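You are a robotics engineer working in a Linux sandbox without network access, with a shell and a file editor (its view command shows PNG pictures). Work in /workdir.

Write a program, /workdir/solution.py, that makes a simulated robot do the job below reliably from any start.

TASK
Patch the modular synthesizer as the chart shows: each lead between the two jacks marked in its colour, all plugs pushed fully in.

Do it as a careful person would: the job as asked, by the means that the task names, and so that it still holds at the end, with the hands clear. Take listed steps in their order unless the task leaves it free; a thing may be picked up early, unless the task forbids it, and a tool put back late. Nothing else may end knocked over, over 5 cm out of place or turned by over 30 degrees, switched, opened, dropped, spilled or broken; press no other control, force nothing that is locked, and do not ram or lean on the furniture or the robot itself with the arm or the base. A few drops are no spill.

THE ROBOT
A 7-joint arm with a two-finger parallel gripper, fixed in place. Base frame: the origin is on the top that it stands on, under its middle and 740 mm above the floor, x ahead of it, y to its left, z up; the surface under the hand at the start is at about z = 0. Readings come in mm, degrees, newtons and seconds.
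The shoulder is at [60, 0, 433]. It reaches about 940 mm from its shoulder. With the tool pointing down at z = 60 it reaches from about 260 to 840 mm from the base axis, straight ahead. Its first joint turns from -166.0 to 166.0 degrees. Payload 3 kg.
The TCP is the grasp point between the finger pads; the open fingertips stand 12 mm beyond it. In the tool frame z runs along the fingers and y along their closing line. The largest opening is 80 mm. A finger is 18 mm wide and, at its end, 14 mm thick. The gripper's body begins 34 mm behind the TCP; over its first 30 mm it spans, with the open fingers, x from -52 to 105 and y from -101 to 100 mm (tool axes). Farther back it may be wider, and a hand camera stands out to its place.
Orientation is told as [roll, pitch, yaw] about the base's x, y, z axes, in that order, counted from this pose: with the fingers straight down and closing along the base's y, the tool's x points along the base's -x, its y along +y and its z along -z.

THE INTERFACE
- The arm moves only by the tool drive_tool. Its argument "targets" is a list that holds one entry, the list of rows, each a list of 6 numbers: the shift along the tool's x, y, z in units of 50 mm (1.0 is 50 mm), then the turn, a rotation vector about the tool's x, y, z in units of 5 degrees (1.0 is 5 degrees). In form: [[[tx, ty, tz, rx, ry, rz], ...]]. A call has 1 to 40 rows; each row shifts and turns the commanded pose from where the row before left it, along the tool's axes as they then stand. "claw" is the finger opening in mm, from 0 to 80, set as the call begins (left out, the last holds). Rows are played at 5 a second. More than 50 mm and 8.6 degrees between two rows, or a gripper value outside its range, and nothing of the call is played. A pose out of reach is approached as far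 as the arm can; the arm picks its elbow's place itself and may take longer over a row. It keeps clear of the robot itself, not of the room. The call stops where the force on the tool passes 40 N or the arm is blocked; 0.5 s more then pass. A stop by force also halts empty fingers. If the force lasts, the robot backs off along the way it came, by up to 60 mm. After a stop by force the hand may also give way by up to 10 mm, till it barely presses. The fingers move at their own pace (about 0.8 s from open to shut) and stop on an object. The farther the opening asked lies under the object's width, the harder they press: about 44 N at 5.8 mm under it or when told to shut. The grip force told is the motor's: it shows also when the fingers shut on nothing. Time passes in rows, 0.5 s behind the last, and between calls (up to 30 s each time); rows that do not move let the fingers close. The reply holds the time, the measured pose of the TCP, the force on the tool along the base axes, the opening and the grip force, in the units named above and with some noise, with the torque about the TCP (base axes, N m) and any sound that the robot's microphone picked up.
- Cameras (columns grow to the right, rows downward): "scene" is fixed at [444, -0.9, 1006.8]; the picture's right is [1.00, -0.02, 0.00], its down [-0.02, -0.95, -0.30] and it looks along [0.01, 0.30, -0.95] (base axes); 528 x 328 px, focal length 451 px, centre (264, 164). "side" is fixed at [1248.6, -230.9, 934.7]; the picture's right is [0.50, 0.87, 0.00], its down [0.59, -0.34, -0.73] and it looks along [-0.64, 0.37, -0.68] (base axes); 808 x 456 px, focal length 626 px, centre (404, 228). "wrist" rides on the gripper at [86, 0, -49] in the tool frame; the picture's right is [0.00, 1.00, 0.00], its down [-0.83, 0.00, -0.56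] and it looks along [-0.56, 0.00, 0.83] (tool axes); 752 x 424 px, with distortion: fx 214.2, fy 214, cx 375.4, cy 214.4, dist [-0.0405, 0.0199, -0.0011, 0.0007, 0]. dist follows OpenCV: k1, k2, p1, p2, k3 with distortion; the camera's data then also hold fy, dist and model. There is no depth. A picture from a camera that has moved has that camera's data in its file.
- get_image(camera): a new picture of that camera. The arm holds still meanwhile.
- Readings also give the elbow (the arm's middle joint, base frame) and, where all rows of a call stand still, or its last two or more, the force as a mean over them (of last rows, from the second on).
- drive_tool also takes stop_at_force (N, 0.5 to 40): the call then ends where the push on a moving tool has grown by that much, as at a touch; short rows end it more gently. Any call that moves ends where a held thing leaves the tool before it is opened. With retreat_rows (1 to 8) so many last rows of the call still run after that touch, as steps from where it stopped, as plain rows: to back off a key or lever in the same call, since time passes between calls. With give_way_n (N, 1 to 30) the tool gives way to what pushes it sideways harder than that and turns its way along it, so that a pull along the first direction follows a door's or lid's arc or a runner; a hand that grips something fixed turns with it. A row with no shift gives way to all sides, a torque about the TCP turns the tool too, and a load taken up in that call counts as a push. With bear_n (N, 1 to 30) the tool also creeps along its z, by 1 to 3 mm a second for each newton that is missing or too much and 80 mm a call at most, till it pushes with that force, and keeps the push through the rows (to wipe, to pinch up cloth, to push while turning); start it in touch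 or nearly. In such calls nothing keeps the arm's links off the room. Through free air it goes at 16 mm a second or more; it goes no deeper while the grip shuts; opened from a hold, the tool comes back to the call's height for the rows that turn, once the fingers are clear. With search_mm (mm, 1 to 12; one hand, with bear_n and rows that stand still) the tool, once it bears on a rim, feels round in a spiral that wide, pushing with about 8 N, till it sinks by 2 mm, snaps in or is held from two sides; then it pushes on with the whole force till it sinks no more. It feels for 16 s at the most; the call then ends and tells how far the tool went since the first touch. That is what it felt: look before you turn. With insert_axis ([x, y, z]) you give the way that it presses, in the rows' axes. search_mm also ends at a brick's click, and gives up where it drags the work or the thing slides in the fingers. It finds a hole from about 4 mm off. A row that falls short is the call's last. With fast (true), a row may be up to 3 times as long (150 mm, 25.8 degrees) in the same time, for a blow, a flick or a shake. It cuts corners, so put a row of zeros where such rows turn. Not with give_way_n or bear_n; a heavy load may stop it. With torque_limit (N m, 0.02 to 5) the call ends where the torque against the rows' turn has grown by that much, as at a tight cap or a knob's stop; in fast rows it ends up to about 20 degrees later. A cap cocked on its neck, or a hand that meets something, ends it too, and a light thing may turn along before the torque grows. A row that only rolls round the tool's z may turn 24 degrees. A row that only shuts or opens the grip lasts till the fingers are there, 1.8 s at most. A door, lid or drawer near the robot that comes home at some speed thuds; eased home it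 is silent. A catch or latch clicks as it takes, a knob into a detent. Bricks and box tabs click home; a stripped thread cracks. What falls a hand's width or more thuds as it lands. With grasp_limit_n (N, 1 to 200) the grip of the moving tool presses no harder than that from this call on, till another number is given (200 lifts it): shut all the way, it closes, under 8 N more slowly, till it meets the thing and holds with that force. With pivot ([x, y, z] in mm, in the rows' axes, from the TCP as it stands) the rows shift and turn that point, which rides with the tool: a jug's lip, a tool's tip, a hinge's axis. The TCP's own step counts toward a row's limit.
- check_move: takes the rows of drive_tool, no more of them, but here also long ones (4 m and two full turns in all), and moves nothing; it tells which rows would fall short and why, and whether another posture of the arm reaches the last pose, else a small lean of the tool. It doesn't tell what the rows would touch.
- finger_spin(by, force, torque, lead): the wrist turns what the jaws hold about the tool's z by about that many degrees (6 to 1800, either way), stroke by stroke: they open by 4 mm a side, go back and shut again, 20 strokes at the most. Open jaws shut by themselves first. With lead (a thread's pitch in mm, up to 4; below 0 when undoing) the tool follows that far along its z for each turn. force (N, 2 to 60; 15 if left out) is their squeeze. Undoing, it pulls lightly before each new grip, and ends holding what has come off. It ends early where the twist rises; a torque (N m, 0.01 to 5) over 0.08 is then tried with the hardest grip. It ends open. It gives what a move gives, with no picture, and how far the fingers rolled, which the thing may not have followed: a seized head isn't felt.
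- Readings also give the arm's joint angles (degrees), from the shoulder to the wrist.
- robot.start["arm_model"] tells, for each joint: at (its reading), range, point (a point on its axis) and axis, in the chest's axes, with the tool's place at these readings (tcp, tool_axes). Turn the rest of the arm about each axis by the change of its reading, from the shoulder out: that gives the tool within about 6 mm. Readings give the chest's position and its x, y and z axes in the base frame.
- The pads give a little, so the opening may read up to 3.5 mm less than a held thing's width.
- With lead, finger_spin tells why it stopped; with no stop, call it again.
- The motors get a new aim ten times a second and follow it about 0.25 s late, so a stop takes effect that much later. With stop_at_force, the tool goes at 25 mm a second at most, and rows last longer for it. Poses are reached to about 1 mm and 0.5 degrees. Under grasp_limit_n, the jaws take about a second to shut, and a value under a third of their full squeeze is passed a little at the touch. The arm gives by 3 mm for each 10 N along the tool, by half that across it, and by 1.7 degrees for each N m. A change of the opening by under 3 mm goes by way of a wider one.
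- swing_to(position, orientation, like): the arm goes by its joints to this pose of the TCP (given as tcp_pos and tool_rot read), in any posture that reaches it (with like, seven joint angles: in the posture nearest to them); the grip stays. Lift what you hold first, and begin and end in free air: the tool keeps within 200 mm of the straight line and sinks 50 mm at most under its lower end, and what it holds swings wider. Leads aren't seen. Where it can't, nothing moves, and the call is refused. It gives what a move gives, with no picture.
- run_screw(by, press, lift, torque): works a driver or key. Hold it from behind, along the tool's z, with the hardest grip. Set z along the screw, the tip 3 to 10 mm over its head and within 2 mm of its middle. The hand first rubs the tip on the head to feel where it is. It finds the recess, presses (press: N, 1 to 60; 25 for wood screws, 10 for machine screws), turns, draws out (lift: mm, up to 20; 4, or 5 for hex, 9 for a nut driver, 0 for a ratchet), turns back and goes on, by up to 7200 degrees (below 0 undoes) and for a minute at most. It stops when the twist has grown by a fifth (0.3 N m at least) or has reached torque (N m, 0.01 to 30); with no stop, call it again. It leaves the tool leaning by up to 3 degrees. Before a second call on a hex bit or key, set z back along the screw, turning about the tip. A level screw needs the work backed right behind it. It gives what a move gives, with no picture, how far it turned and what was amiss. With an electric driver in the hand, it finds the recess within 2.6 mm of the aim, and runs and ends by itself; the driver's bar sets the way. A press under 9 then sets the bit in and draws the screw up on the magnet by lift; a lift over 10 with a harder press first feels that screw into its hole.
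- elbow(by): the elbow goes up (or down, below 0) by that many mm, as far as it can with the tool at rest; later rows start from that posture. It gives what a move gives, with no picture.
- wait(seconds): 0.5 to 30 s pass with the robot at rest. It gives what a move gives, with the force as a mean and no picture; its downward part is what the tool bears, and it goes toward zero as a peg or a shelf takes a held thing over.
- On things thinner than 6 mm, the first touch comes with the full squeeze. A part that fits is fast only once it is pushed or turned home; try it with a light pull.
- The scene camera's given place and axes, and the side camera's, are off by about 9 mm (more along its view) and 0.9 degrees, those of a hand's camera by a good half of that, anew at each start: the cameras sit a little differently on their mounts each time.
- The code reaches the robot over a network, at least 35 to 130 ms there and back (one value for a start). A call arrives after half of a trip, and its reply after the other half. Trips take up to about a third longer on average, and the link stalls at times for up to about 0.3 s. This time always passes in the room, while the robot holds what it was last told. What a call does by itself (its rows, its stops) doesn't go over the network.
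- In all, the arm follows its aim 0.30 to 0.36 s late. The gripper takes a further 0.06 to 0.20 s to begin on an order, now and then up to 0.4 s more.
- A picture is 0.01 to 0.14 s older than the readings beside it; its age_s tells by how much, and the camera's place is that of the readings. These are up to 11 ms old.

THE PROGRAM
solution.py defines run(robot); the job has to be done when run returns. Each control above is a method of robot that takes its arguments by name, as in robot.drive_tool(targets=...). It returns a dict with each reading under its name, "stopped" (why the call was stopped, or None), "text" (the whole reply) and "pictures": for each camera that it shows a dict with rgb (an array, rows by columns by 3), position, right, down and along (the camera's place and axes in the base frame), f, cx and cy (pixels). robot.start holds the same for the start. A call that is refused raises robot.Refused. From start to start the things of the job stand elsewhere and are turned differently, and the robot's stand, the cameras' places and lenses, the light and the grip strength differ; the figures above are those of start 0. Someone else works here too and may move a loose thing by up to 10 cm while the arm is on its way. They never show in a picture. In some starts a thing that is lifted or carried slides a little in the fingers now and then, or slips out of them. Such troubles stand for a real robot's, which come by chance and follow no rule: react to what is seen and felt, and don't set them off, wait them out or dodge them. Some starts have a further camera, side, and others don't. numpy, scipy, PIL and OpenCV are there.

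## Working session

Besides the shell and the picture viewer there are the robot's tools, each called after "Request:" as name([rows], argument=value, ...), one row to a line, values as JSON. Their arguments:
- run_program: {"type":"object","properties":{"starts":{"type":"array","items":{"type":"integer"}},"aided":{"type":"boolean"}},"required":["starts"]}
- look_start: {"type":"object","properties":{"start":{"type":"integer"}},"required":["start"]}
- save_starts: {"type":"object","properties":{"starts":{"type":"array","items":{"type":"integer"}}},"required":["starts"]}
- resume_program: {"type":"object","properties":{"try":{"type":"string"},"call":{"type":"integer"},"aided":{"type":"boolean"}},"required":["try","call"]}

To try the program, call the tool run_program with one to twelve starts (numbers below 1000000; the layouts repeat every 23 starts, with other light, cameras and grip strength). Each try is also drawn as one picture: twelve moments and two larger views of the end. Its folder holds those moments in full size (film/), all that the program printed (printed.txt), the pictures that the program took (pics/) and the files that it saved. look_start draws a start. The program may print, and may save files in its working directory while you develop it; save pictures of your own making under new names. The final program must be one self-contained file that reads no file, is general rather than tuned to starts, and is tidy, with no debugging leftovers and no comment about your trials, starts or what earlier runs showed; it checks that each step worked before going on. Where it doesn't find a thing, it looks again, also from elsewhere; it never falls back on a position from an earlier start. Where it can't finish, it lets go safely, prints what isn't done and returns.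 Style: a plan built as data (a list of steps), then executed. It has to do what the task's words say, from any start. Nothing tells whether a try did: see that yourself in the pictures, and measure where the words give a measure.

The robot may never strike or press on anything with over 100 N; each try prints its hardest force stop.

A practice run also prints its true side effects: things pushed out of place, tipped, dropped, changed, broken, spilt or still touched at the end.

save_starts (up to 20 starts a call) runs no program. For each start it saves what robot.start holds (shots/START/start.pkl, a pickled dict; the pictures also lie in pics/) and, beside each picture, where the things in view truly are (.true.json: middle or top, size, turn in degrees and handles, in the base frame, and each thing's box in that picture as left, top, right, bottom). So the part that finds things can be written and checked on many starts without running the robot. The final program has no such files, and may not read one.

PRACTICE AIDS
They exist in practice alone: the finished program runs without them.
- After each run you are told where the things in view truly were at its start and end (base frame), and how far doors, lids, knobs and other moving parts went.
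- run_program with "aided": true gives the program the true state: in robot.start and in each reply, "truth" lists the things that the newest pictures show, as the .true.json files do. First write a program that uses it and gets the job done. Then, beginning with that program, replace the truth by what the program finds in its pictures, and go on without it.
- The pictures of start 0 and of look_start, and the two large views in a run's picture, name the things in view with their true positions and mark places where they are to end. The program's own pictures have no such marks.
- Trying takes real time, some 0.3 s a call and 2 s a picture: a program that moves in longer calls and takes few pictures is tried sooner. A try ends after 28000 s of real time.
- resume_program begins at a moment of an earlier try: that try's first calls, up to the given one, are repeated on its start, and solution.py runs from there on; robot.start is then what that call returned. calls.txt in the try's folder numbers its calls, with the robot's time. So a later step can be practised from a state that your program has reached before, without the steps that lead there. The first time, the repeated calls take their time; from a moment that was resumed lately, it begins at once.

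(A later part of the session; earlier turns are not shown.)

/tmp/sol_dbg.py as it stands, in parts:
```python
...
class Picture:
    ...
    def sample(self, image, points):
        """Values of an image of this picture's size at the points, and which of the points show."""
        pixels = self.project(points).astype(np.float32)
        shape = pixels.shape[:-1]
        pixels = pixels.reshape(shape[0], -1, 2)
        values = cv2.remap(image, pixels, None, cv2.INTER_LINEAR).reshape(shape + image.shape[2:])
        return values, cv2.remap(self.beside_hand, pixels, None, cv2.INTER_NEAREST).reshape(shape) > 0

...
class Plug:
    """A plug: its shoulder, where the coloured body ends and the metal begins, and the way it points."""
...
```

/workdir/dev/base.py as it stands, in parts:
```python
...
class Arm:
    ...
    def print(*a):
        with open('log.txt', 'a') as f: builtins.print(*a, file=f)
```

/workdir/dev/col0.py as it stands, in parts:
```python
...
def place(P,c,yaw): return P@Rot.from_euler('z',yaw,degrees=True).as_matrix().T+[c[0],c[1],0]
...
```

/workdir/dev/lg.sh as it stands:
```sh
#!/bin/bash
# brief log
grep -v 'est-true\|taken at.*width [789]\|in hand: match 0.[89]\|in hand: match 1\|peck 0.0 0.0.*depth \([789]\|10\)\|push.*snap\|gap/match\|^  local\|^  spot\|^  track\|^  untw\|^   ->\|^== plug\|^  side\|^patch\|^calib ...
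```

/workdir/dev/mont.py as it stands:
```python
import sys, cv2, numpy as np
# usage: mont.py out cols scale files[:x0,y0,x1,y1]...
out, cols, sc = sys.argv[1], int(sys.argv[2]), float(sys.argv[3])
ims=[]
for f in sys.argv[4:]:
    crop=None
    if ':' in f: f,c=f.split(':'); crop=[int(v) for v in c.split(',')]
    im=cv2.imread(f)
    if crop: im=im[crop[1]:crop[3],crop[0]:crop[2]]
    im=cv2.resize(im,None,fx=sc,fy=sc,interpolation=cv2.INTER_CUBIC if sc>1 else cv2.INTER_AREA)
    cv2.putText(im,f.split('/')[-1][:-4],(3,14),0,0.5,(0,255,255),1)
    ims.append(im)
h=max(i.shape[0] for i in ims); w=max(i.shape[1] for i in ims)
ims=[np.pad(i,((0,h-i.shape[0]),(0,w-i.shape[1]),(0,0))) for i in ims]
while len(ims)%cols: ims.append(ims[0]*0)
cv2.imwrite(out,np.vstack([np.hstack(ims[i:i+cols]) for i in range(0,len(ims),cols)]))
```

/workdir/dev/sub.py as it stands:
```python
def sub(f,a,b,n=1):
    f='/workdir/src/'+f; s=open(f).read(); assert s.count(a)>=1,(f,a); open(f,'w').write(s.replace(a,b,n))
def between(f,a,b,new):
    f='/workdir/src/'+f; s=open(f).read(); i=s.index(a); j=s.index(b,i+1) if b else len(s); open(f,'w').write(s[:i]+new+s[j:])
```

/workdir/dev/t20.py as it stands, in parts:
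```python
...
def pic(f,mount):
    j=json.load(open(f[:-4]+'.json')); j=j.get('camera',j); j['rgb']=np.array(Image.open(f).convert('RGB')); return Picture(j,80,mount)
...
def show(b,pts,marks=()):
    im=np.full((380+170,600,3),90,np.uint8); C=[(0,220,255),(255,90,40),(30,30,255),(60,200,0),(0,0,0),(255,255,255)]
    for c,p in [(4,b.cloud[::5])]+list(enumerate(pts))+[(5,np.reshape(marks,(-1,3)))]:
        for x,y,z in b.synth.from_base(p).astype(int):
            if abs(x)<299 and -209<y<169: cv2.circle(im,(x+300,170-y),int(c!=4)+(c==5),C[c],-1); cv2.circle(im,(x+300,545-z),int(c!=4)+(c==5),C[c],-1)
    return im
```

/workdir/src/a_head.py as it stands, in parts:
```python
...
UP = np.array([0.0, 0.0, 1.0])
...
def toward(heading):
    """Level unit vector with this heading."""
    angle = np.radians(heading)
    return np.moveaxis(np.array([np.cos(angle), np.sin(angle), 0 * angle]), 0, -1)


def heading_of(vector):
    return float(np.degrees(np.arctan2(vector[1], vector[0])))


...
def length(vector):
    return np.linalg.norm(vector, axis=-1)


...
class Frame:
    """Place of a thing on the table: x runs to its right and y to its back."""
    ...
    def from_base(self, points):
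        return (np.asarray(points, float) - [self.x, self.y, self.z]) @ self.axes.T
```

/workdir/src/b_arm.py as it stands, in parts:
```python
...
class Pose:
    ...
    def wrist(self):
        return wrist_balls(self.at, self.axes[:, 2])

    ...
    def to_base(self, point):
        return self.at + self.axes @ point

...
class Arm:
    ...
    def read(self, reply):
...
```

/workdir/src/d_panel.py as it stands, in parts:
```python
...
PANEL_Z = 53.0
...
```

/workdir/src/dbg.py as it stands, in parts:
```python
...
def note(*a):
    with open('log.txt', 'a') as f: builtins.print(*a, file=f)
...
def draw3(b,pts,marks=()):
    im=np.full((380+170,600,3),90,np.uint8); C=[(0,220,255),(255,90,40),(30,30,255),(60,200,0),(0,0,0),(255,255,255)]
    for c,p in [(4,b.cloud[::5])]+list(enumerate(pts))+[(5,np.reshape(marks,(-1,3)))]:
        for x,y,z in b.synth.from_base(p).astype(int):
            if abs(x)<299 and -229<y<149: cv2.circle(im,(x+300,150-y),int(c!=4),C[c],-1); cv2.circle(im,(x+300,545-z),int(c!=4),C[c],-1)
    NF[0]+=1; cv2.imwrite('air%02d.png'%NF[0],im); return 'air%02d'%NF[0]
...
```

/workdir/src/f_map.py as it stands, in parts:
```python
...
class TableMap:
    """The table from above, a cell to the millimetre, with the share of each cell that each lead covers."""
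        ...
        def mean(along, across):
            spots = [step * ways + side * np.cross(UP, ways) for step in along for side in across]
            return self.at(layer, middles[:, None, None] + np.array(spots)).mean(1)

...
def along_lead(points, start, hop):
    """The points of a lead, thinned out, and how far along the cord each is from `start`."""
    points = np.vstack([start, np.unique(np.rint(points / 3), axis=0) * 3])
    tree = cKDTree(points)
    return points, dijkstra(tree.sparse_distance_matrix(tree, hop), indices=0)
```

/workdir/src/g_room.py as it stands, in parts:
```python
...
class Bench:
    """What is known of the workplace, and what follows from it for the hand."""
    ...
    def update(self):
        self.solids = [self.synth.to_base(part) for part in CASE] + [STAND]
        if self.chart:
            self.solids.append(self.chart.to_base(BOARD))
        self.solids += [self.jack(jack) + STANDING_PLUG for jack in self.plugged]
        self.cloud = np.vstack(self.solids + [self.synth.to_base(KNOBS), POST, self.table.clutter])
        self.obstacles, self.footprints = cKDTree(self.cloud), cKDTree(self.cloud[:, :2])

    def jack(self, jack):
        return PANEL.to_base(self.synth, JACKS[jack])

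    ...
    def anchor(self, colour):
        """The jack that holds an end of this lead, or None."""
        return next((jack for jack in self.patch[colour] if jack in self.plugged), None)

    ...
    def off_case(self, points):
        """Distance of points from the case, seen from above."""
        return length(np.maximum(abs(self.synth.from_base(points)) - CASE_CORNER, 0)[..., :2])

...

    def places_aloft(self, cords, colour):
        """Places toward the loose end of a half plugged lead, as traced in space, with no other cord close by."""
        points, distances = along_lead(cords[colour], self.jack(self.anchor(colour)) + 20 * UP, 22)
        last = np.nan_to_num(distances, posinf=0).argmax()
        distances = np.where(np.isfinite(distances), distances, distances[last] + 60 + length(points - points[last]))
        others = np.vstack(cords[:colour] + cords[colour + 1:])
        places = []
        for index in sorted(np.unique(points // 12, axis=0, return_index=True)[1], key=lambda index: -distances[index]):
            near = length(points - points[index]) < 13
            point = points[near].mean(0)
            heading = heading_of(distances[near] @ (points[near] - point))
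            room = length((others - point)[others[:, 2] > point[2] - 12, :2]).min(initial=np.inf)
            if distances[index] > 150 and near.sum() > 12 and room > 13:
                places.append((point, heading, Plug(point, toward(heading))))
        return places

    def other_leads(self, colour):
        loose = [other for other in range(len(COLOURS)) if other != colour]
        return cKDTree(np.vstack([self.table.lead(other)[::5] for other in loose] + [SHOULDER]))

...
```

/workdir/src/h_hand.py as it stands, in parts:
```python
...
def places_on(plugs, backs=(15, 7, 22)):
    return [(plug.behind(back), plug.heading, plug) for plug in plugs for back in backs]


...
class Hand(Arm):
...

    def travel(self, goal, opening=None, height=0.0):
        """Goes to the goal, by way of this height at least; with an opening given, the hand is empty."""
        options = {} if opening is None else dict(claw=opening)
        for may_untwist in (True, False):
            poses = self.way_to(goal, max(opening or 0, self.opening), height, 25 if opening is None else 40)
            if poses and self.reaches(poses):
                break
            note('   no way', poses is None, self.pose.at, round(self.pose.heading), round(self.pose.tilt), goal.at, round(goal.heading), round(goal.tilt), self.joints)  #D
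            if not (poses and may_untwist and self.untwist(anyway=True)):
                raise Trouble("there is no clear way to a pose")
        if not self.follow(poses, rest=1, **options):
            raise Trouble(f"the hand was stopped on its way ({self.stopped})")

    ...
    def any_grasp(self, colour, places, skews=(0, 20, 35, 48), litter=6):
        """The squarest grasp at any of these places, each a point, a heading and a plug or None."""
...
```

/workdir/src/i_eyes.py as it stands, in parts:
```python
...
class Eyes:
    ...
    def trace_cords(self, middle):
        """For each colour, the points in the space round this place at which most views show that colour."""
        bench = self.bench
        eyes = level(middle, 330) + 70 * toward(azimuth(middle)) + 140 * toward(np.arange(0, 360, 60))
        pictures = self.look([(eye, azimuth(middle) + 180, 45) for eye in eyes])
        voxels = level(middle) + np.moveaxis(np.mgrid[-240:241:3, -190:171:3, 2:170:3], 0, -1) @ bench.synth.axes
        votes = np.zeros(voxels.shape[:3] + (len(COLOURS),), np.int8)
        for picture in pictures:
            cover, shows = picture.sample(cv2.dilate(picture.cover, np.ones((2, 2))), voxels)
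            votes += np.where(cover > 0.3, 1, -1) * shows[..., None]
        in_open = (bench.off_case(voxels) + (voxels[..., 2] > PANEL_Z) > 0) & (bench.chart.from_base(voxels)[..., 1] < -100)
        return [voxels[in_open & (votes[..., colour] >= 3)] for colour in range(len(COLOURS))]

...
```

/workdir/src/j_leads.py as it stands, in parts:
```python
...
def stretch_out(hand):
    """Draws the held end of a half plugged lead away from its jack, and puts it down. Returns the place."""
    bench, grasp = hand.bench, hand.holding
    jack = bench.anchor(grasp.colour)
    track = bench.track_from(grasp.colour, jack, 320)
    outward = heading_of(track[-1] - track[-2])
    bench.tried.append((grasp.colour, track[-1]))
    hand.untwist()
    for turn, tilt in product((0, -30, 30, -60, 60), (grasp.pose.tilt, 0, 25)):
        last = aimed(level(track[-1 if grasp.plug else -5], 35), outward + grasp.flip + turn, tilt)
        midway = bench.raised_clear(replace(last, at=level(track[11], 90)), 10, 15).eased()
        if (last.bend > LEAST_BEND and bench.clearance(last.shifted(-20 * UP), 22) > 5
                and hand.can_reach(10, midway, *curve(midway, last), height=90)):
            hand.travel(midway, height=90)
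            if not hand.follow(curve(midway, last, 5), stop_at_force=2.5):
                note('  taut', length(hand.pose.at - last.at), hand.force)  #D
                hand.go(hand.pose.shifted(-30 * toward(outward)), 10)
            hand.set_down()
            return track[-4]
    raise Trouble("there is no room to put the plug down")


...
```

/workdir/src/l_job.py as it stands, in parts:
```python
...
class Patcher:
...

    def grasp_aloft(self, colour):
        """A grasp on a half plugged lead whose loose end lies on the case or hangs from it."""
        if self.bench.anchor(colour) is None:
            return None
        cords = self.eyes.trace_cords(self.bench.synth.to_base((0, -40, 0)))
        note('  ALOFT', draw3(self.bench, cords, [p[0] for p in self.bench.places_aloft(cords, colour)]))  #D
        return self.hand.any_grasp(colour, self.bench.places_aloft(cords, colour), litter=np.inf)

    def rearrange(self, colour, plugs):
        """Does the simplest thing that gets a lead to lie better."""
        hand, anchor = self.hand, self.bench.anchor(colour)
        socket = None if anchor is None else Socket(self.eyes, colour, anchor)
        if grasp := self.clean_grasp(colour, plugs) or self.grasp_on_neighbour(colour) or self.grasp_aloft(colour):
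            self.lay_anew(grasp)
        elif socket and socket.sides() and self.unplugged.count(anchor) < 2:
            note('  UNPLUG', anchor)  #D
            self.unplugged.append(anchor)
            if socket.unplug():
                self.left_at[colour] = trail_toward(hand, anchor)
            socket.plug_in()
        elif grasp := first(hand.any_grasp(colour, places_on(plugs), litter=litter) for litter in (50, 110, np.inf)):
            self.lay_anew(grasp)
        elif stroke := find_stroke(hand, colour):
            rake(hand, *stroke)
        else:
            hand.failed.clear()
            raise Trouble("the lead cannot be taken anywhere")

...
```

```bash
cd /workdir; for r in 032_start63 033_start69 034_start64; do echo "## $r"; dev/lg.sh $r 110; done; python3 dev/mont.py v/a.png 3 0.8 runs/03[234]_*/air*.png
```

```text
## 032_start63
INSPECT {0: [nan,nan,nan,nan],1: [2.1,1.2,0.9,0.7],2: [nan,nan,nan,nan],3: [nan,nan,nan,nan],4: [nan,nan,nan,n
blue open [4] [([22,-191,6],-17,-7)] t=757 c51 map01
 push depth 16.8 [-1.8 -2.7 15.5] 
 comb ((26,0),(0,-9),(-20,0)) 43.51365179824131
 peck 0.0 0.0 [ 0 -0.5 -0.5] depth -0.4 [-0.3 0.7 1.2]
 peck -1.8 0.0 [0.4 0.4 0.9] depth 6.2 [ 2.8 -1.2 5.6]
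 heard snap call 91
green open [7] [([149,-135,5],-36,0)] t=840 c100 map02
 grasp green plug [ 158 -124 6.] turn 20 tilt 0
green open [7] [([9,-178,8],-82,4)] t=874 c120 map03
 leaning skew -9 44.0
 leaning skew -9 44.0
 heard snap call 148
== home
END [1,4,5,7] t=929 c152 cpu 11
## 033_start69
INSPECT {0: [nan,1.0,1.1,0.9],1: [nan,nan,nan,nan],2: [nan,nan,nan,nan],3: [0.5,0.5,1.0,0.3],4: [3.3,2.8,2.7,2
 full survey
yellow open [2] [([-54,-28,58],42,0)] t=1116 c74 map01
 ALOFT air02
 UNPLUG 0
 TROUBLE the arm fell short of a pose t=1154 c104
 full survey
yellow open [2] [([-54,-28,57],46,0)] t=1181 c130 map03
 ALOFT air04
 UNPLUG 0
 TROUBLE the arm fell short of a pose t=1217 c158
 full survey
yellow open [2] [([-54,-29,57],42,0)] t=1244 c184 map05
 ALOFT air06
 grasp yellow plug [-65 -18 57.] turn 0 tilt 0 litter 110
yellow open [2] [([-311,-100,5],-133,0)] t=1303 c222 map07
 grasp yellow plug [-300 -111 6.] turn 0 tilt 0
 taut 92.0091122924975 [ 1.4 0.4 -0.3]
yellow open [2] [([-302,-30,7],-53,0)] t=1357 c246 map08
 grasp yellow plug [-297 -27 8.] turn 20 tilt 0
yellow open [2] [([-71,-210,6],-5,0)] t=1395 c266 map09
 heard snap call 294
 full survey
blue open [1] [] t=1468 c317 map10
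 ALOFT air11
 grasp blue plug [ -9 -149 7.] turn 0 tilt 0 litter inf
blue open [1] [([120,-213,6],47,0)] t=1522 c355 map12
 push depth 14.6 [ 1.1 -2 20.2] 
 comb ((26,0),(0,-9),(-20,0)) 44.48873777384098
 peck 0.0 0.0 [-0.1 -0.5 0.3] depth -0.2 [0.1 0.2 2 ]
 peck -1.8 0.0 [-0.1 -0.4 0.4] depth 7.4 [ 2.4 -2.1 4.5]
 push depth 10.9 [0.6 0.6 1.4] 
 push depth 11.0 [0.4 0.3 2.2] 
 in hand: match 0.75 tip moved [4.6 2.1] 8.5
 draped
 heard snap call 432
== home
END [0,1,2,3,4,5,6,7] t=1655 c436 cpu 41
## 034_start64grep: /workdir/runs/034_start64/log.txt: No such file or directory
```

View /workdir/v/a.png

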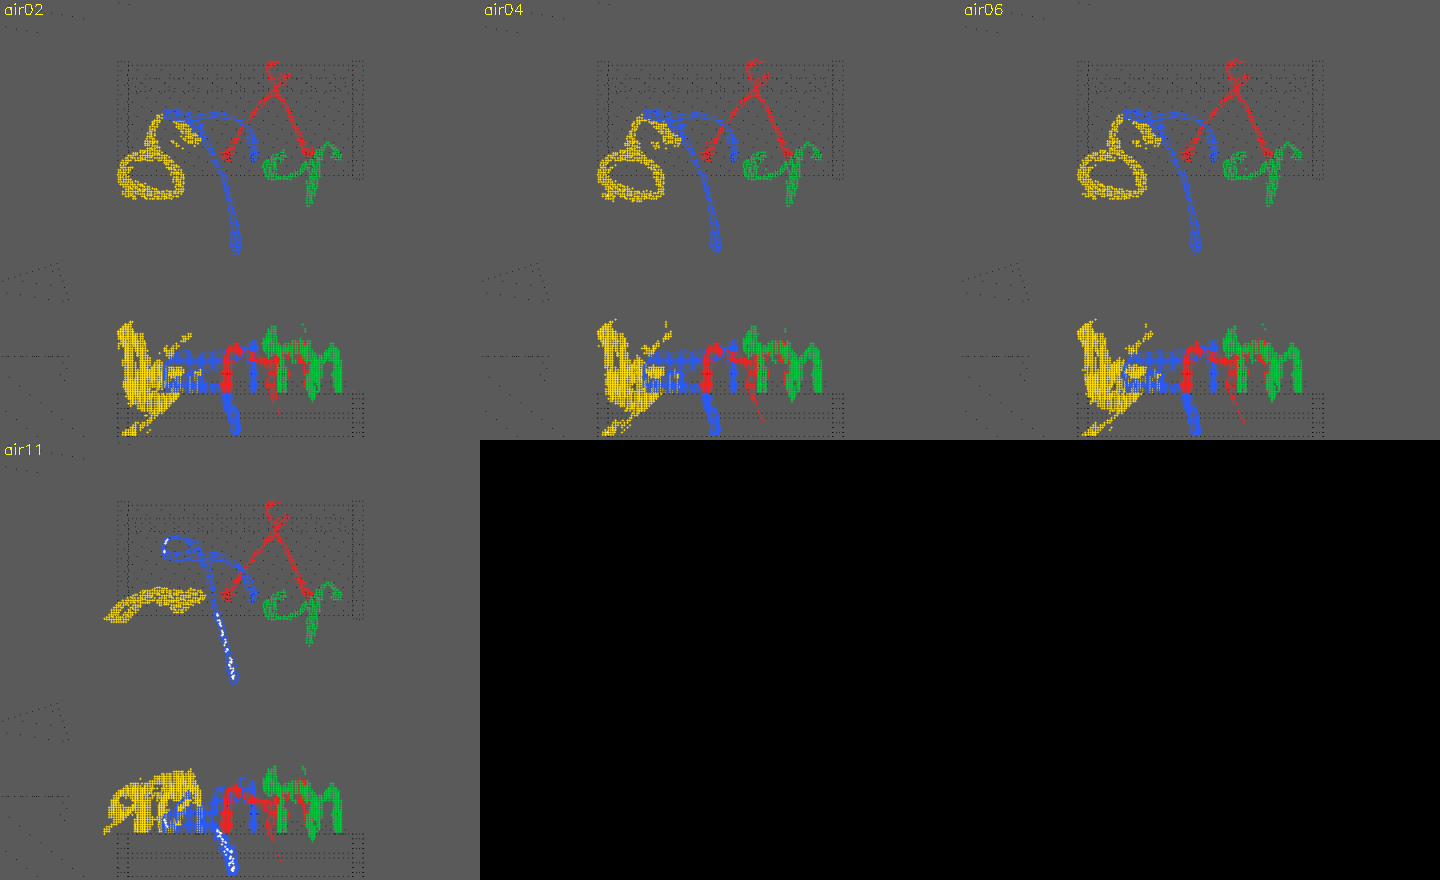

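```bash
cd /workdir; cat > dev/t21.py <<'E'
exec(open('/workdir/dev/t20.py').read())
def carve(b,P,k,lo,thr):
    voxels=b.synth.to_base(np.moveaxis(np.mgrid[-290:291:3,-210:110:3,2:160:3],0,-1))
    votes=np.zeros(voxels.shape[:3]+(4,),np.float32)
    for p in P:
        v,shows=p.sample(cv2.dilate(p.cover,np.ones((k,k))),voxels)
        votes+=np.where(v>lo[0],1,lo[1])*shows[...,None]
    ok=(votes>=thr)&((b.off_case(voxels)>0)|(voxels[...,2]>PANEL_Z))[...,None]
    return [voxels[ok[...,c]] for c in range(4)]
def ring(run,k):
    L=[l.split() for l in open(f'runs/{run}/calls.txt')]
    F=sorted([x for x in glob.glob(f'runs/{run}/pics/*wrist.png')],key=lambda x:int(x.split('/')[-1].split('_')[0]))
    F=[f for f in F if abs(json.load(open(f[:-4]+'.json'))['along'][2]+0.9816)<0.006 and json.load(open(f[:-4]+'.json'))['position'][2]>300]
    return F[6*k:6*k+6]
rows=[]
for run,k in (('033_start69',0),('031_start64',0)):
    s=pickle.load(open(f'/workdir/runs/{run}/state.pkl','rb')); b=Bench(); b.synth=Frame(*s['synth']); b.table=TableMap(b.synth); b.update()
    P=[pic(f,s['mount']) for f in ring(run,k)]; print([b.synth.from_base(p.eye).round().tolist() for p in P])
    rows.append(np.hstack([show(b,carve(b,P,*a))[70:,50:470] for a in ((1,(0.3,-1),3),(2,(0.3,-2),3),(2,(0.5,-2),3),(2,(0.3,-2.1),3))]))
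cv2.imwrite('v/a.png',np.vstack(rows))
E
python3 dev/t21.py
```

```text
[[-0.0, -40.0, 311.0], [138.0, 23.0, 328.0], [37.0, 95.0, 331.0], [-65.0, 114.0, 330.0], [-93.0, -23.0, 329.0], [10.0, -117.0, 331.0]]
[[-4.0, -48.0, 322.0], [-40.0, 129.0, 339.0], [-168.0, 69.0, 339.0], [-178.0, -71.0, 341.0], [-65.0, -150.0, 340.0], [63.0, -88.0, 339.0]]
```

View /workdir/v/a.png

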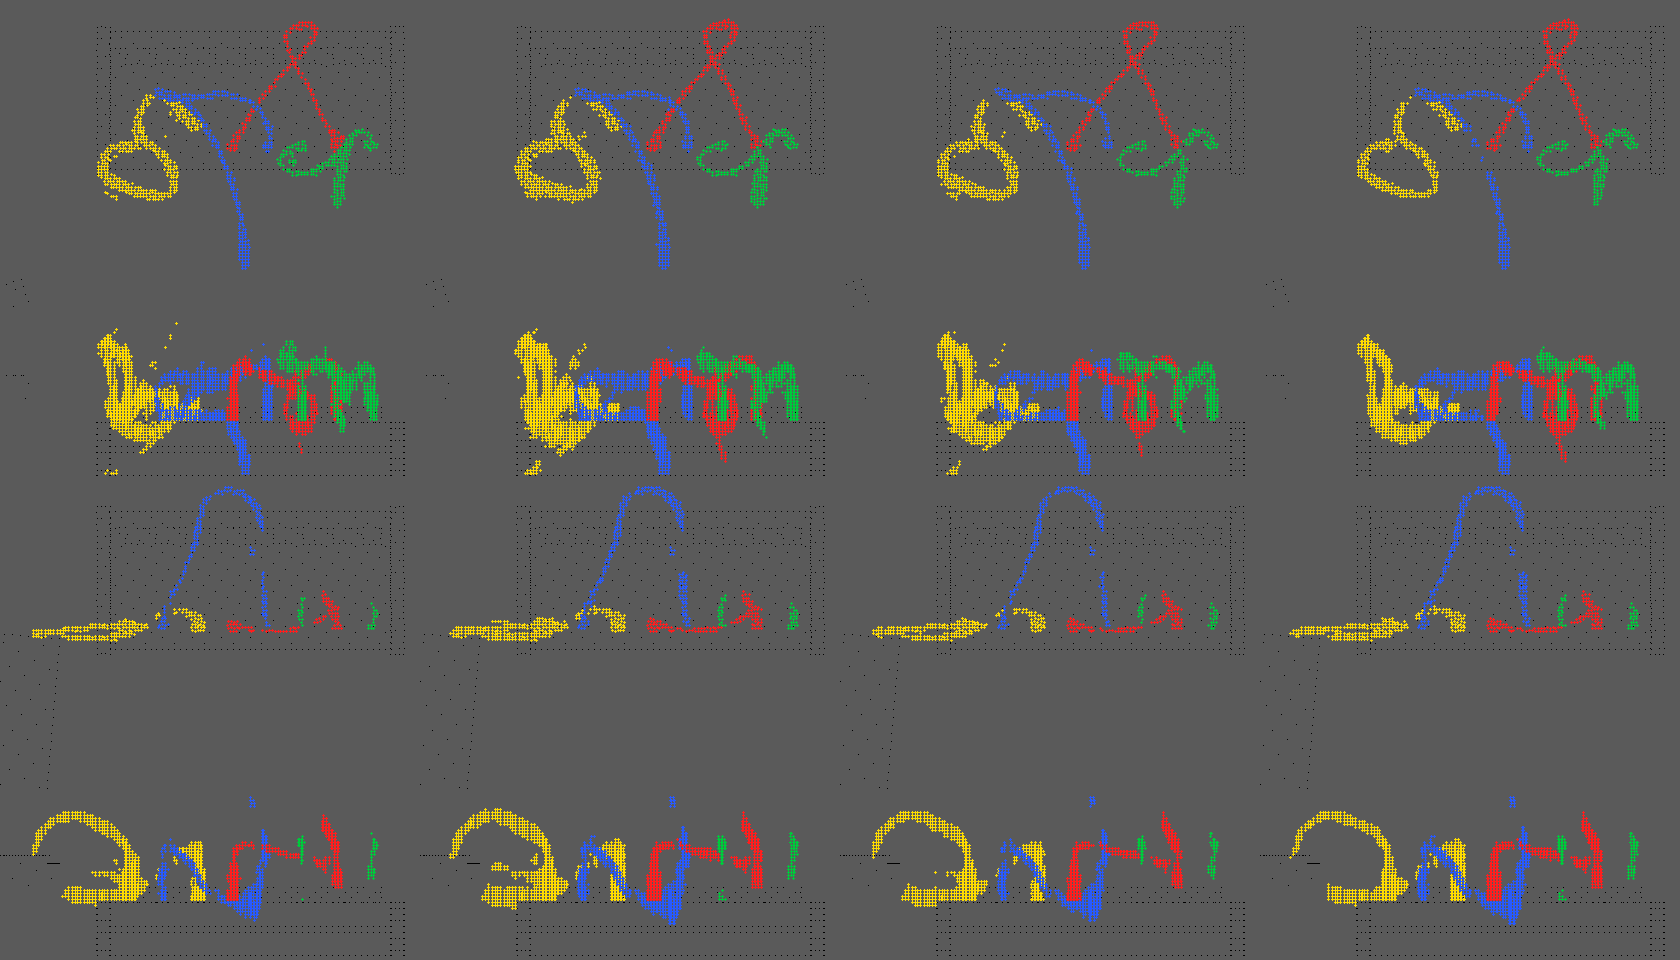

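```bash
cd /workdir; python3 - <<'E'
exec(open('dev/sub.py').read())
sub('i_eyes.py','picture.sample(cv2.dilate(picture.cover, np.ones((2, 2))), voxels)','picture.sample(picture.cover, voxels)')
between('g_room.py','    def places_aloft(','    def other_leads','''    def places_aloft(self, cords, colour):
        """Places on a half plugged lead, as traced in space, from its loose end on."""
        points, distances = along_lead(cords[colour], self.jack(self.anchor(colour)) + 20 * UP, 17)
        last = np.nan_to_num(distances, posinf=0).argmax()
        distances = np.where(np.isfinite(distances), distances, distances[last] + 40 + length(points - points[last]))
        places = []
        for index in sorted(np.unique(points // 12, axis=0, return_index=True)[1], key=lambda index: -distances[index]):
            near = length(points - points[index]) < 13
            point = points[near].mean(0)
            heading = heading_of(distances[near] @ (points[near] - point))
            if distances[index] > np.clip(distances.max() - 40, 90, 150) and near.sum() > 9:
                places.append((point, heading, Plug(point, toward(heading))))
        return places

''')
between('l_job.py','    def grasp_aloft(','    def rearrange','''    def grasp_aloft(self, colour, plugs):
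        """A grasp on a half plugged lead whose loose end lies on the case or hangs from it, clear of other cords."""
        def is_apart(place):
            return length((others - place[0])[others[:, 2] > place[0][2] - 12, :2]).min(initial=np.inf) > 13

        if self.bench.anchor(colour) is None:
            return None
        cords = self.eyes.trace_cords(self.bench.synth.to_base((0, -60, 0)))
        others = np.vstack(cords[:colour] + cords[colour + 1:])
        places = list(filter(is_apart, places_on(plugs) + self.bench.places_aloft(cords, colour)))
        note('  ALOFT', draw3(self.bench, cords, [p[0] for p in places]))  #D
        return self.hand.any_grasp(colour, places, litter=np.inf)

''')
sub('l_job.py','self.grasp_aloft(colour):','self.grasp_aloft(colour, plugs):')
between('h_hand.py','    def travel(self','        for may_untwist','''    def travel(self, goal, opening=None, height=0.0, **options):
        """Goes to the goal, by way of this height at least; with an opening given, the hand is empty."""
        if opening is not None:
            options["claw"] = opening
''')
sub('j_leads.py','hand.travel(midway, height=90)','hand.travel(midway, height=90, stop_at_force=5)')
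E
dev/build.sh; grep -B3 'TROUBLE\|FORCE' runs/033_start69/log.txt | cut -c1-170
```

```text
2110 solution.py
   -> [28.3, 9.2, 16.8, 162.2, -17.6, 9.4, -30.0] None 1143.8
  side 20 clear 3.4 bend -33
  local [-0.1  0.1 -0.2] 0.75
  TROUBLE the arm fell short of a pose [-46.4, 64.4, 53.3, 169.1, 3.5, -27.0, -105.8] t=1154 call=104
--
  UNPLUG 0
  side 20 clear 3.4 bend -33
  local [-0.1 -0.2 -0.2] 0.64
  TROUBLE the arm fell short of a pose [-42.0, 62.7, 48.6, 168.2, -6.4, -28.4, -97.1] t=1217 call=158
```

Request:
run_program(starts=[64,69,71,73,74,75,77,78,85,86,87,89])

```text
start 64: the program ran to its end; ended at 1597 s after 898 calls; force stops 0; side effects: none; picture: runs/035_start64/film.png
truly, at the start (base frame, mm): yellow patch lead middle [171.0, -187.0, 2.0]; yellow plug middle [67.0, -135.0, 5.0], turned 73.0 degrees; yellow plug middle [55.0, -173.0, 5.0], turned 73.0 degrees; blue patch lead middle [154.0, -597.0, 2.0]; blue plug middle [39.0, -566.0, 5.0], turned 91.0 degrees; blue plug middle [40.0, -606.0, 5.0], turned 91.0 degrees; red patch lead middle [357.0, -1.0, 2.0]; red plug middle [240.0, 7.0, 5.0], turned 96.0 degrees; red plug middle [244.0, -32.0, 5.0], turned 96.0 degrees; green patch lead middle [247.0, -515.0, 2.0]; green plug middle [131.0, -527.0, 5.0], turned 106.0 degrees; green plug middle [142.0, -566.0, 5.0], turned 106.0 degrees; modular synthesizer middle [221.0, -304.0, 34.0], turned -89.0 degrees; patch chart middle [510.0, -326.0, 133.0], turned -91.0 degrees
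truly, at the end (base frame, mm): yellow patch lead middle [123.0, -360.0, 88.0]; yellow plug middle [102.0, -273.0, 64.0], turned 140.0 degrees; yellow plug middle [133.0, -335.0, 64.0], turned -111.0 degrees; blue patch lead middle [196.0, -345.0, 98.0]; blue plug middle [117.0, -304.0, 63.0], turned 109.0 degrees; blue plug middle [164.0, -398.0, 63.0], turned 150.0 degrees; red patch lead middle [131.0, -404.0, 85.0]; red plug middle [148.0, -366.0, 64.0], turned 114.0 degrees; red plug middle [195.0, -461.0, 63.0], turned 22.0 degrees; green patch lead middle [179.0, -480.0, 65.0]; green plug middle [211.0, -492.0, 63.0], turned -19.0 degrees; green plug middle [180.0, -429.0, 63.0], turned 90.0 degrees; modular synthesizer middle [197.0, -362.0, 34.0], turned -63.0 degrees
All leads are patched.

start 69: the program ran to its end; ended at 962 s after 551 calls; force stops 0; side effects: none; picture: runs/035_start69/film.png
truly, at the start (base frame, mm): yellow patch lead middle [326.0, 193.0, 2.0]; yellow plug middle [298.0, 80.0, 5.0], turned 176.0 degrees; yellow plug middle [338.0, 77.0, 5.0], turned 176.0 degrees; blue patch lead middle [770.0, 220.0, 2.0]; blue plug middle [723.0, 112.0, 5.0], turned 167.0 degrees; blue plug middle [762.0, 103.0, 5.0], turned 167.0 degrees; red patch lead middle [149.0, 405.0, 2.0]; red plug middle [99.0, 298.0, 5.0], turned 165.0 degrees; red plug middle [138.0, 288.0, 5.0], turned 165.0 degrees; green patch lead middle [595.0, 198.0, 2.0]; green plug middle [580.0, 82.0, 5.0], turned -178.0 degrees; green plug middle [620.0, 83.0, 5.0], turned -178.0 degrees; modular synthesizer middle [441.0, 351.0, 34.0], turned -2.0 degrees; patch chart middle [375.0, 599.0, 133.0], turned -1.0 degrees
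truly, at the end (base frame, mm): yellow patch lead middle [333.0, 287.0, 61.0]; yellow plug middle [363.0, 302.0, 63.0], turned 51.0 degrees; yellow plug middle [295.0, 316.0, 63.0], turned 7.0 degrees; blue patch lead middle [380.0, 348.0, 94.0]; blue plug middle [432.0, 287.0, 63.0], turned -42.0 degrees; blue plug middle [329.0, 309.0, 63.0], turned -178.0 degrees; red patch lead middle [439.0, 298.0, 90.0]; red plug middle [501.0, 273.0, 63.0], turned -24.0 degrees; red plug middle [398.0, 294.0, 63.0], turned 176.0 degrees; green patch lead middle [449.0, 293.0, 95.0]; green plug middle [466.0, 280.0, 63.0], turned -135.0 degrees; green plug middle [535.0, 266.0, 63.0], turned -17.0 degrees; modular synthesizer middle [424.0, 336.0, 34.0], turned -12.0 degrees
All leads are patched.

start 71: the program ran to its end; ended at 870 s after 527 calls; force stops 0; side effects: none; picture: runs/035_start71/film.png
truly, at the start (base frame, mm): yellow patch lead middle [370.0, 196.0, 2.0]; yellow plug middle [299.0, 103.0, 5.0], turned 152.0 degrees; yellow plug middle [334.0, 84.0, 5.0], turned 152.0 degrees; blue patch lead middle [699.0, 259.0, 4.0]; blue plug middle [732.0, 146.0, 5.0], turned -152.0 degrees; blue plug middle [769.0, 165.0, 5.0], turned -155.0 degrees; red patch lead middle [114.0, 393.0, 2.0]; red plug middle [73.0, 283.0, 5.0], turned 169.0 degrees; red plug middle [113.0, 276.0, 5.0], turned 169.0 degrees; green patch lead middle [701.0, 234.0, 4.0]; green plug middle [620.0, 145.0, 5.0], turned 142.0 degrees; green plug middle [662.0, 126.0, 5.0], turned 147.0 degrees; modular synthesizer middle [450.0, 282.0, 34.0], turned -6.0 degrees
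truly, at the end (base frame, mm): yellow patch lead middle [363.0, 299.0, 97.0]; yellow plug middle [324.0, 247.0, 63.0], turned -84.0 degrees; yellow plug middle [394.0, 241.0, 63.0], turned 83.0 degrees; blue patch lead middle [370.0, 236.0, 71.0]; blue plug middle [464.0, 234.0, 63.0], turned 173.0 degrees; blue plug middle [359.0, 244.0, 63.0], turned 11.0 degrees; red patch lead middle [494.0, 213.0, 65.0]; red plug middle [534.0, 227.0, 63.0], turned 40.0 degrees; red plug middle [429.0, 237.0, 63.0], turned -177.0 degrees; green patch lead middle [539.0, 205.0, 62.0]; green plug middle [568.0, 224.0, 63.0], turned -164.0 degrees; green plug middle [499.0, 230.0, 63.0], turned -168.0 degrees; modular synthesizer middle [451.0, 281.0, 34.0], turned -6.0 degrees
All leads are patched.

start 73: the program ran to its end; ended at 915 s after 533 calls; force stops 0; side effects: none; picture: runs/035_start73/film.png
truly, at the start (base frame, mm): yellow patch lead middle [263.0, 262.0, 2.0]; yellow plug middle [237.0, 153.0, 5.0], turned 164.0 degrees; yellow plug middle [276.0, 142.0, 5.0], turned 164.0 degrees; blue patch lead middle [697.0, 213.0, 4.0]; blue plug middle [748.0, 106.0, 5.0], turned -144.0 degrees; blue plug middle [780.0, 131.0, 5.0], turned -147.0 degrees; red patch lead middle [135.0, 387.0, 2.0]; red plug middle [146.0, 270.0, 5.0], turned -165.0 degrees; red plug middle [184.0, 280.0, 5.0], turned -165.0 degrees; green patch lead middle [717.0, 209.0, 5.0]; green plug middle [632.0, 134.0, 5.0], turned 149.0 degrees; green plug middle [658.0, 105.0, 5.0], turned 148.0 degrees; modular synthesizer middle [441.0, 275.0, 34.0], turned -1.0 degrees
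truly, at the end (base frame, mm): yellow patch lead middle [348.0, 267.0, 84.0]; yellow plug middle [317.0, 231.0, 63.0], turned -174.0 degrees; yellow plug middle [388.0, 230.0, 63.0], turned -122.0 degrees; blue patch lead middle [417.0, 222.0, 75.0]; blue plug middle [352.0, 231.0, 63.0], turned -3.0 degrees; blue plug middle [458.0, 230.0, 63.0], turned -126.0 degrees; red patch lead middle [439.0, 221.0, 70.0]; red plug middle [422.0, 230.0, 63.0], turned 179.0 degrees; red plug middle [527.0, 228.0, 63.0], turned -7.0 degrees; green patch lead middle [531.0, 280.0, 96.0]; green plug middle [562.0, 228.0, 63.0], turned -27.0 degrees; green plug middle [493.0, 229.0, 63.0], turned 168.0 degrees; modular synthesizer middle [441.0, 275.0, 34.0], turned -1.0 degrees
All leads are patched.

start 74: the program ran to its end; ended at 881 s after 523 calls; force stops 0; side effects: none; picture: runs/035_start74/film.png
truly, at the start (base frame, mm): yellow patch lead middle [331.0, 238.0, 2.0]; yellow plug middle [261.0, 144.0, 5.0], turned 153.0 degrees; yellow plug middle [297.0, 126.0, 5.0], turned 153.0 degrees; blue patch lead middle [741.0, 242.0, 2.0]; blue plug middle [753.0, 125.0, 5.0], turned -165.0 degrees; blue plug middle [791.0, 135.0, 5.0], turned -165.0 degrees; red patch lead middle [165.0, 340.0, 2.0]; red plug middle [122.0, 231.0, 5.0], turned 168.0 degrees; red plug middle [161.0, 222.0, 5.0], turned 168.0 degrees; green patch lead middle [619.0, 217.0, 2.0]; green plug middle [597.0, 100.0, 5.0], turned -162.0 degrees; green plug middle [635.0, 112.0, 5.0], turned -162.0 degrees
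truly, at the end (base frame, mm): yellow patch lead middle [395.0, 284.0, 82.0]; yellow plug middle [413.0, 260.0, 63.0], turned 119.0 degrees; yellow plug middle [345.0, 243.0, 63.0], turned -145.0 degrees; blue patch lead middle [430.0, 316.0, 92.0]; blue plug middle [481.0, 278.0, 63.0], turned -27.0 degrees; blue plug middle [379.0, 251.0, 63.0], turned -164.0 degrees; red patch lead middle [520.0, 269.0, 66.0]; red plug middle [549.0, 296.0, 63.0], turned 136.0 degrees; red plug middle [447.0, 269.0, 63.0], turned 94.0 degrees; green patch lead middle [554.0, 282.0, 65.0]; green plug middle [582.0, 305.0, 63.0], turned 100.0 degrees; green plug middle [515.0, 287.0, 63.0], turned -163.0 degrees; modular synthesizer middle [452.0, 318.0, 34.0], turned 15.0 degrees
All leads are patched.

start 75: the program ran to its end; ended at 937 s after 554 calls; force stops 0; side effects: none; picture: runs/035_start75/film.png
truly, at the start (base frame, mm): yellow patch lead middle [196.0, 437.0, 2.0]; yellow plug middle [183.0, 321.0, 5.0], turned -177.0 degrees; yellow plug middle [223.0, 323.0, 5.0], turned -177.0 degrees; blue patch lead middle [600.0, 200.0, 2.0]; blue plug middle [617.0, 84.0, 5.0], turned -162.0 degrees; blue plug middle [655.0, 97.0, 5.0], turned -162.0 degrees; red patch lead middle [174.0, 201.0, 2.0]; red plug middle [208.0, 89.0, 5.0], turned -153.0 degrees; red plug middle [244.0, 107.0, 5.0], turned -153.0 degrees; green patch lead middle [656.0, 305.0, 2.0]; green plug middle [664.0, 188.0, 5.0], turned -167.0 degrees; green plug middle [703.0, 197.0, 5.0], turned -167.0 degrees; modular synthesizer middle [452.0, 290.0, 34.0], turned 1.0 degrees; patch chart middle [520.0, 530.0, 133.0], turned 3.0 degrees
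truly, at the end (base frame, mm): yellow patch lead middle [396.0, 265.0, 96.0]; yellow plug middle [388.0, 242.0, 63.0], turned -106.0 degrees; yellow plug middle [319.0, 250.0, 63.0], turned -172.0 degrees; blue patch lead middle [367.0, 216.0, 67.0]; blue plug middle [458.0, 234.0, 63.0], turned 125.0 degrees; blue plug middle [353.0, 246.0, 63.0], turned -128.0 degrees; red patch lead middle [483.0, 295.0, 105.0]; red plug middle [527.0, 226.0, 63.0], turned 39.0 degrees; red plug middle [423.0, 238.0, 63.0], turned 172.0 degrees; green patch lead middle [540.0, 291.0, 91.0]; green plug middle [562.0, 222.0, 63.0], turned -47.0 degrees; green plug middle [492.0, 230.0, 63.0], turned 170.0 degrees; modular synthesizer middle [445.0, 282.0, 34.0], turned -6.0 degrees
All leads are patched.

start 77: the program ran to its end; ended at 1359 s after 741 calls; force stops 0; side effects: none; picture: runs/035_start77/film.png
truly, at the start (base frame, mm): yellow patch lead middle [319.0, 217.0, 2.0]; yellow plug middle [284.0, 105.0, 5.0], turned 172.0 degrees; yellow plug middle [323.0, 100.0, 5.0], turned 172.0 degrees; blue patch lead middle [650.0, 196.0, 2.0]; blue plug middle [694.0, 87.0, 5.0], turned -148.0 degrees; blue plug middle [728.0, 108.0, 5.0], turned -148.0 degrees; red patch lead middle [154.0, 377.0, 2.0]; red plug middle [154.0, 273.0, 5.0], turned -165.0 degrees; red plug middle [192.0, 283.0, 5.0], turned -165.0 degrees; green patch lead middle [631.0, 326.0, 3.0]; green plug middle [650.0, 209.0, 5.0], turned -163.0 degrees; green plug middle [694.0, 228.0, 5.0], turned -157.0 degrees; modular synthesizer middle [450.0, 259.0, 34.0], turned -9.0 degrees; patch chart middle [319.0, 528.0, 133.0], turned 1.0 degrees
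truly, at the end (base frame, mm): yellow patch lead middle [397.0, 238.0, 98.0]; yellow plug middle [330.0, 218.0, 63.0], turned 115.0 degrees; yellow plug middle [400.0, 211.0, 63.0], turned -124.0 degrees; blue patch lead middle [381.0, 248.0, 105.0]; blue plug middle [365.0, 214.0, 63.0], turned 136.0 degrees; blue plug middle [470.0, 203.0, 63.0], turned 134.0 degrees; red patch lead middle [428.0, 192.0, 111.0]; red plug middle [435.0, 207.0, 63.0], turned -175.0 degrees; red plug middle [539.0, 195.0, 63.0], turned -32.0 degrees; green patch lead middle [559.0, 254.0, 110.0]; green plug middle [574.0, 192.0, 63.0], turned -15.0 degrees; green plug middle [504.0, 199.0, 63.0], turned -155.0 degrees; modular synthesizer middle [457.0, 251.0, 34.0], turned -6.0 degrees
All leads are patched.

start 78: the program ran to its end; ended at 961 s after 552 calls; force stops 0; side effects: none; picture: runs/035_start78/film.png
truly, at the start (base frame, mm): yellow patch lead middle [216.0, 322.0, 2.0]; yellow plug middle [194.0, 207.0, 5.0], turned 179.0 degrees; yellow plug middle [234.0, 206.0, 5.0], turned 179.0 degrees; blue patch lead middle [624.0, 234.0, 2.0]; blue plug middle [652.0, 120.0, 5.0], turned -156.0 degrees; blue plug middle [689.0, 136.0, 5.0], turned -156.0 degrees; red patch lead middle [100.0, 381.0, 2.0]; red plug middle [108.0, 264.0, 5.0], turned -166.0 degrees; red plug middle [147.0, 273.0, 5.0], turned -166.0 degrees; green patch lead middle [618.0, 237.0, 5.0]; green plug middle [536.0, 150.0, 5.0], turned 165.0 degrees; green plug middle [575.0, 140.0, 5.0], turned 165.0 degrees; patch chart middle [433.0, 569.0, 133.0], turned -4.0 degrees; modular synthesizer middle [433.0, 293.0, 34.0], turned -1.0 degrees
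truly, at the end (base frame, mm): yellow patch lead middle [351.0, 239.0, 70.0]; yellow plug middle [379.0, 247.0, 63.0], turned 30.0 degrees; yellow plug middle [309.0, 250.0, 63.0], turned 174.0 degrees; blue patch lead middle [370.0, 236.0, 71.0]; blue plug middle [344.0, 249.0, 63.0], turned 130.0 degrees; blue plug middle [449.0, 244.0, 63.0], turned -121.0 degrees; red patch lead middle [423.0, 263.0, 93.0]; red plug middle [414.0, 245.0, 63.0], turned 179.0 degrees; red plug middle [519.0, 241.0, 63.0], turned 43.0 degrees; green patch lead middle [540.0, 243.0, 82.0]; green plug middle [554.0, 239.0, 63.0], turned 11.0 degrees; green plug middle [484.0, 242.0, 63.0], turned -178.0 degrees; modular synthesizer middle [433.0, 290.0, 34.0], turned -3.0 degrees
All leads are patched.

start 85: the program ran to its end; ended at 1014 s after 584 calls; force stops 0; side effects: none; picture: runs/035_start85/film.png
truly, at the start (base frame, mm): yellow patch lead middle [206.0, -120.0, 2.0]; yellow plug middle [100.0, -170.0, 5.0], turned 125.0 degrees; yellow plug middle [123.0, -203.0, 5.0], turned 125.0 degrees; blue patch lead middle [270.0, -550.0, 2.0]; blue plug middle [155.0, -575.0, 5.0], turned 112.0 degrees; blue plug middle [170.0, -612.0, 5.0], turned 112.0 degrees; red patch lead middle [342.0, 89.0, 2.0]; red plug middle [225.0, 77.0, 5.0], turned 106.0 degrees; red plug middle [236.0, 38.0, 5.0], turned 106.0 degrees; green patch lead middle [170.0, -488.0, 2.0]; green plug middle [68.0, -430.0, 5.0], turned 70.0 degrees; green plug middle [55.0, -468.0, 5.0], turned 70.0 degrees; patch chart middle [531.0, -222.0, 133.0], turned -86.0 degrees; modular synthesizer middle [274.0, -302.0, 34.0], turned -92.0 degrees
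truly, at the end (base frame, mm): yellow patch lead middle [237.0, -234.0, 93.0]; yellow plug middle [199.0, -269.0, 63.0], turned 46.0 degrees; yellow plug middle [191.0, -199.0, 63.0], turned 21.0 degrees; blue patch lead middle [219.0, -318.0, 98.0]; blue plug middle [207.0, -338.0, 63.0], turned -74.0 degrees; blue plug middle [195.0, -234.0, 63.0], turned 98.0 degrees; red patch lead middle [193.0, -382.0, 66.0]; red plug middle [203.0, -304.0, 63.0], turned 96.0 degrees; red plug middle [215.0, -408.0, 63.0], turned 157.0 degrees; green patch lead middle [248.0, -362.0, 114.0]; green plug middle [211.0, -373.0, 63.0], turned 178.0 degrees; green plug middle [219.0, -443.0, 63.0], turned -31.0 degrees
Could not put the synthesizer back: the arm fell short of a pose.
All leads are patched.

start 86: the program ran to its end; ended at 1049 s after 613 calls; force stops 0; side effects: none; picture: runs/035_start86/film.png
truly, at the start (base frame, mm): yellow patch lead middle [249.0, 179.0, 12.0]; yellow plug middle [154.0, 112.0, 5.0], turned 156.0 degrees; yellow plug middle [189.0, 95.0, 5.0], turned 156.0 degrees; blue patch lead middle [545.0, 223.0, 2.0]; blue plug middle [507.0, 112.0, 5.0], turned 171.0 degrees; blue plug middle [546.0, 106.0, 5.0], turned 171.0 degrees; red patch lead middle [72.0, 393.0, 2.0]; red plug middle [-14.0, 314.0, 5.0], turned 143.0 degrees; red plug middle [17.0, 289.0, 5.0], turned 143.0 degrees; green patch lead middle [407.0, 233.0, 2.0]; green plug middle [381.0, 119.0, 5.0], turned 178.0 degrees; green plug middle [422.0, 117.0, 5.0], turned 177.0 degrees; modular synthesizer middle [297.0, 299.0, 34.0], turned 15.0 degrees; orange block middle [760.0, 212.0, 30.0], turned 5.0 degrees; teal block middle [760.0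, 302.0, 45.0], turned -1.0 degrees
truly, at the end (base frame, mm): yellow patch lead middle [230.0, 255.0, 107.0]; yellow plug middle [185.0, 222.0, 63.0], turned 46.0 degrees; yellow plug middle [254.0, 235.0, 63.0], turned -180.0 degrees; blue patch lead middle [277.0, 286.0, 89.0]; blue plug middle [322.0, 248.0, 63.0], turned -29.0 degrees; blue plug middle [219.0, 228.0, 63.0], turned -142.0 degrees; red patch lead middle [381.0, 245.0, 77.0]; red plug middle [288.0, 242.0, 63.0], turned -177.0 degrees; red plug middle [391.0, 262.0, 63.0], turned -127.0 degrees; green patch lead middle [387.0, 288.0, 91.0]; green plug middle [425.0, 268.0, 63.0], turned 147.0 degrees; green plug middle [357.0, 255.0, 63.0], turned 60.0 degrees; orange block middle [760.0, 212.0, 30.0], turned 5.0 degrees
All leads are patched.

start 87: the program ran to its end; ended at 927 s after 543 calls; force stops 0; side effects: none; picture: runs/035_start87/film.png
truly, at the start (base frame, mm): yellow patch lead middle [171.0, -187.0, 2.0]; yellow plug middle [67.0, -135.0, 5.0], turned 73.0 degrees; yellow plug middle [55.0, -173.0, 5.0], turned 73.0 degrees; blue patch lead middle [154.0, -597.0, 2.0]; blue plug middle [39.0, -566.0, 5.0], turned 91.0 degrees; blue plug middle [40.0, -606.0, 5.0], turned 91.0 degrees; red patch lead middle [357.0, -1.0, 2.0]; red plug middle [240.0, 7.0, 5.0], turned 96.0 degrees; red plug middle [244.0, -32.0, 5.0], turned 96.0 degrees; green patch lead middle [247.0, -515.0, 2.0]; green plug middle [131.0, -527.0, 5.0], turned 106.0 degrees; green plug middle [142.0, -566.0, 5.0], turned 106.0 degrees; orange block middle [162.0, -760.0, 30.0], turned -85.0 degrees; teal block middle [252.0, -760.0, 45.0], turned -91.0 degrees; modular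 synthesizer middle [221.0, -304.0, 34.0], turned -89.0 degrees; cream block middle [152.0, -840.0, 15.0], turned -95.0 degrees
truly, at the end (base frame, mm): yellow patch lead middle [155.0, -226.0, 83.0]; yellow plug middle [143.0, -195.0, 63.0], turned 57.0 degrees; yellow plug middle [153.0, -265.0, 63.0], turned -104.0 degrees; blue patch lead middle [222.0, -284.0, 89.0]; blue plug middle [163.0, -334.0, 63.0], turned -73.0 degrees; blue plug middle [148.0, -230.0, 63.0], turned 97.0 degrees; red patch lead middle [161.0, -320.0, 91.0]; red plug middle [158.0, -299.0, 63.0], turned 103.0 degrees; red plug middle [172.0, -403.0, 63.0], turned 71.0 degrees; green patch lead middle [157.0, -344.0, 79.0]; green plug middle [168.0, -368.0, 63.0], turned 88.0 degrees; green plug middle [177.0, -437.0, 63.0], turned -159.0 degrees
Could not put the synthesizer back: the arm fell short of a pose.
All leads are patched.

start 89: the program ran to its end; ended at 1013 s after 587 calls; force stops 0; side effects: none; picture: runs/035_start89/film.png
truly, at the start (base frame, mm): yellow patch lead middle [250.0, 167.0, 2.0]; yellow plug middle [180.0, 83.0, 5.0], turned 134.0 degrees; yellow plug middle [208.0, 55.0, 5.0], turned 134.0 degrees; blue patch lead middle [753.0, -124.0, 2.0]; blue plug middle [638.0, -148.0, 5.0], turned 111.0 degrees; blue plug middle [652.0, -185.0, 5.0], turned 111.0 degrees; red patch lead middle [211.0, 352.0, 2.0]; red plug middle [156.0, 248.0, 5.0], turned 162.0 degrees; red plug middle [193.0, 236.0, 5.0], turned 162.0 degrees; green patch lead middle [495.0, -102.0, 2.0]; green plug middle [380.0, -123.0, 5.0], turned 111.0 degrees; green plug middle [394.0, -161.0, 5.0], turned 111.0 degrees; orange block middle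 [652.0, -352.0, 30.0], turned -40.0 degrees; teal block middle [716.0, -289.0, 45.0], turned -46.0 degrees; cream block middle [701.0, -416.0, 15.0], turned -50.0 degrees; modular synthesizer middle [410.0, 64.0, 34.0], turned -58.0 degrees
truly, at the end (base frame, mm): yellow patch lead middle [374.0, 91.0, 80.0]; yellow plug middle [326.0, 120.0, 63.0], turned 164.0 degrees; yellow plug middle [379.0, 75.0, 63.0], turned -179.0 degrees; blue patch lead middle [445.0, 109.0, 80.0]; blue plug middle [353.0, 98.0, 63.0], turned 152.0 degrees; blue plug middle [433.0, 30.0, 63.0], turned 118.0 degrees; red patch lead middle [462.0, 81.0, 96.0]; red plug middle [406.0, 52.0, 63.0], turned 146.0 degrees; red plug middle [486.0, -15.0, 63.0], turned -54.0 degrees; green patch lead middle [507.0, 18.0, 101.0]; green plug middle [459.0, 7.0, 63.0], turned 60.0 degrees; green plug middle [513.0, -38.0, 63.0], turned 53.0 degrees; teal block middle [716.0, -289.0, 45.0], turned -46.0 degrees; orange block middle [652.0, -352.0, 30.0], turned -40.0 degrees; brown block middle [779.0, -225.0, 60.0], turned -41.0 degrees
All leads are patched.
```

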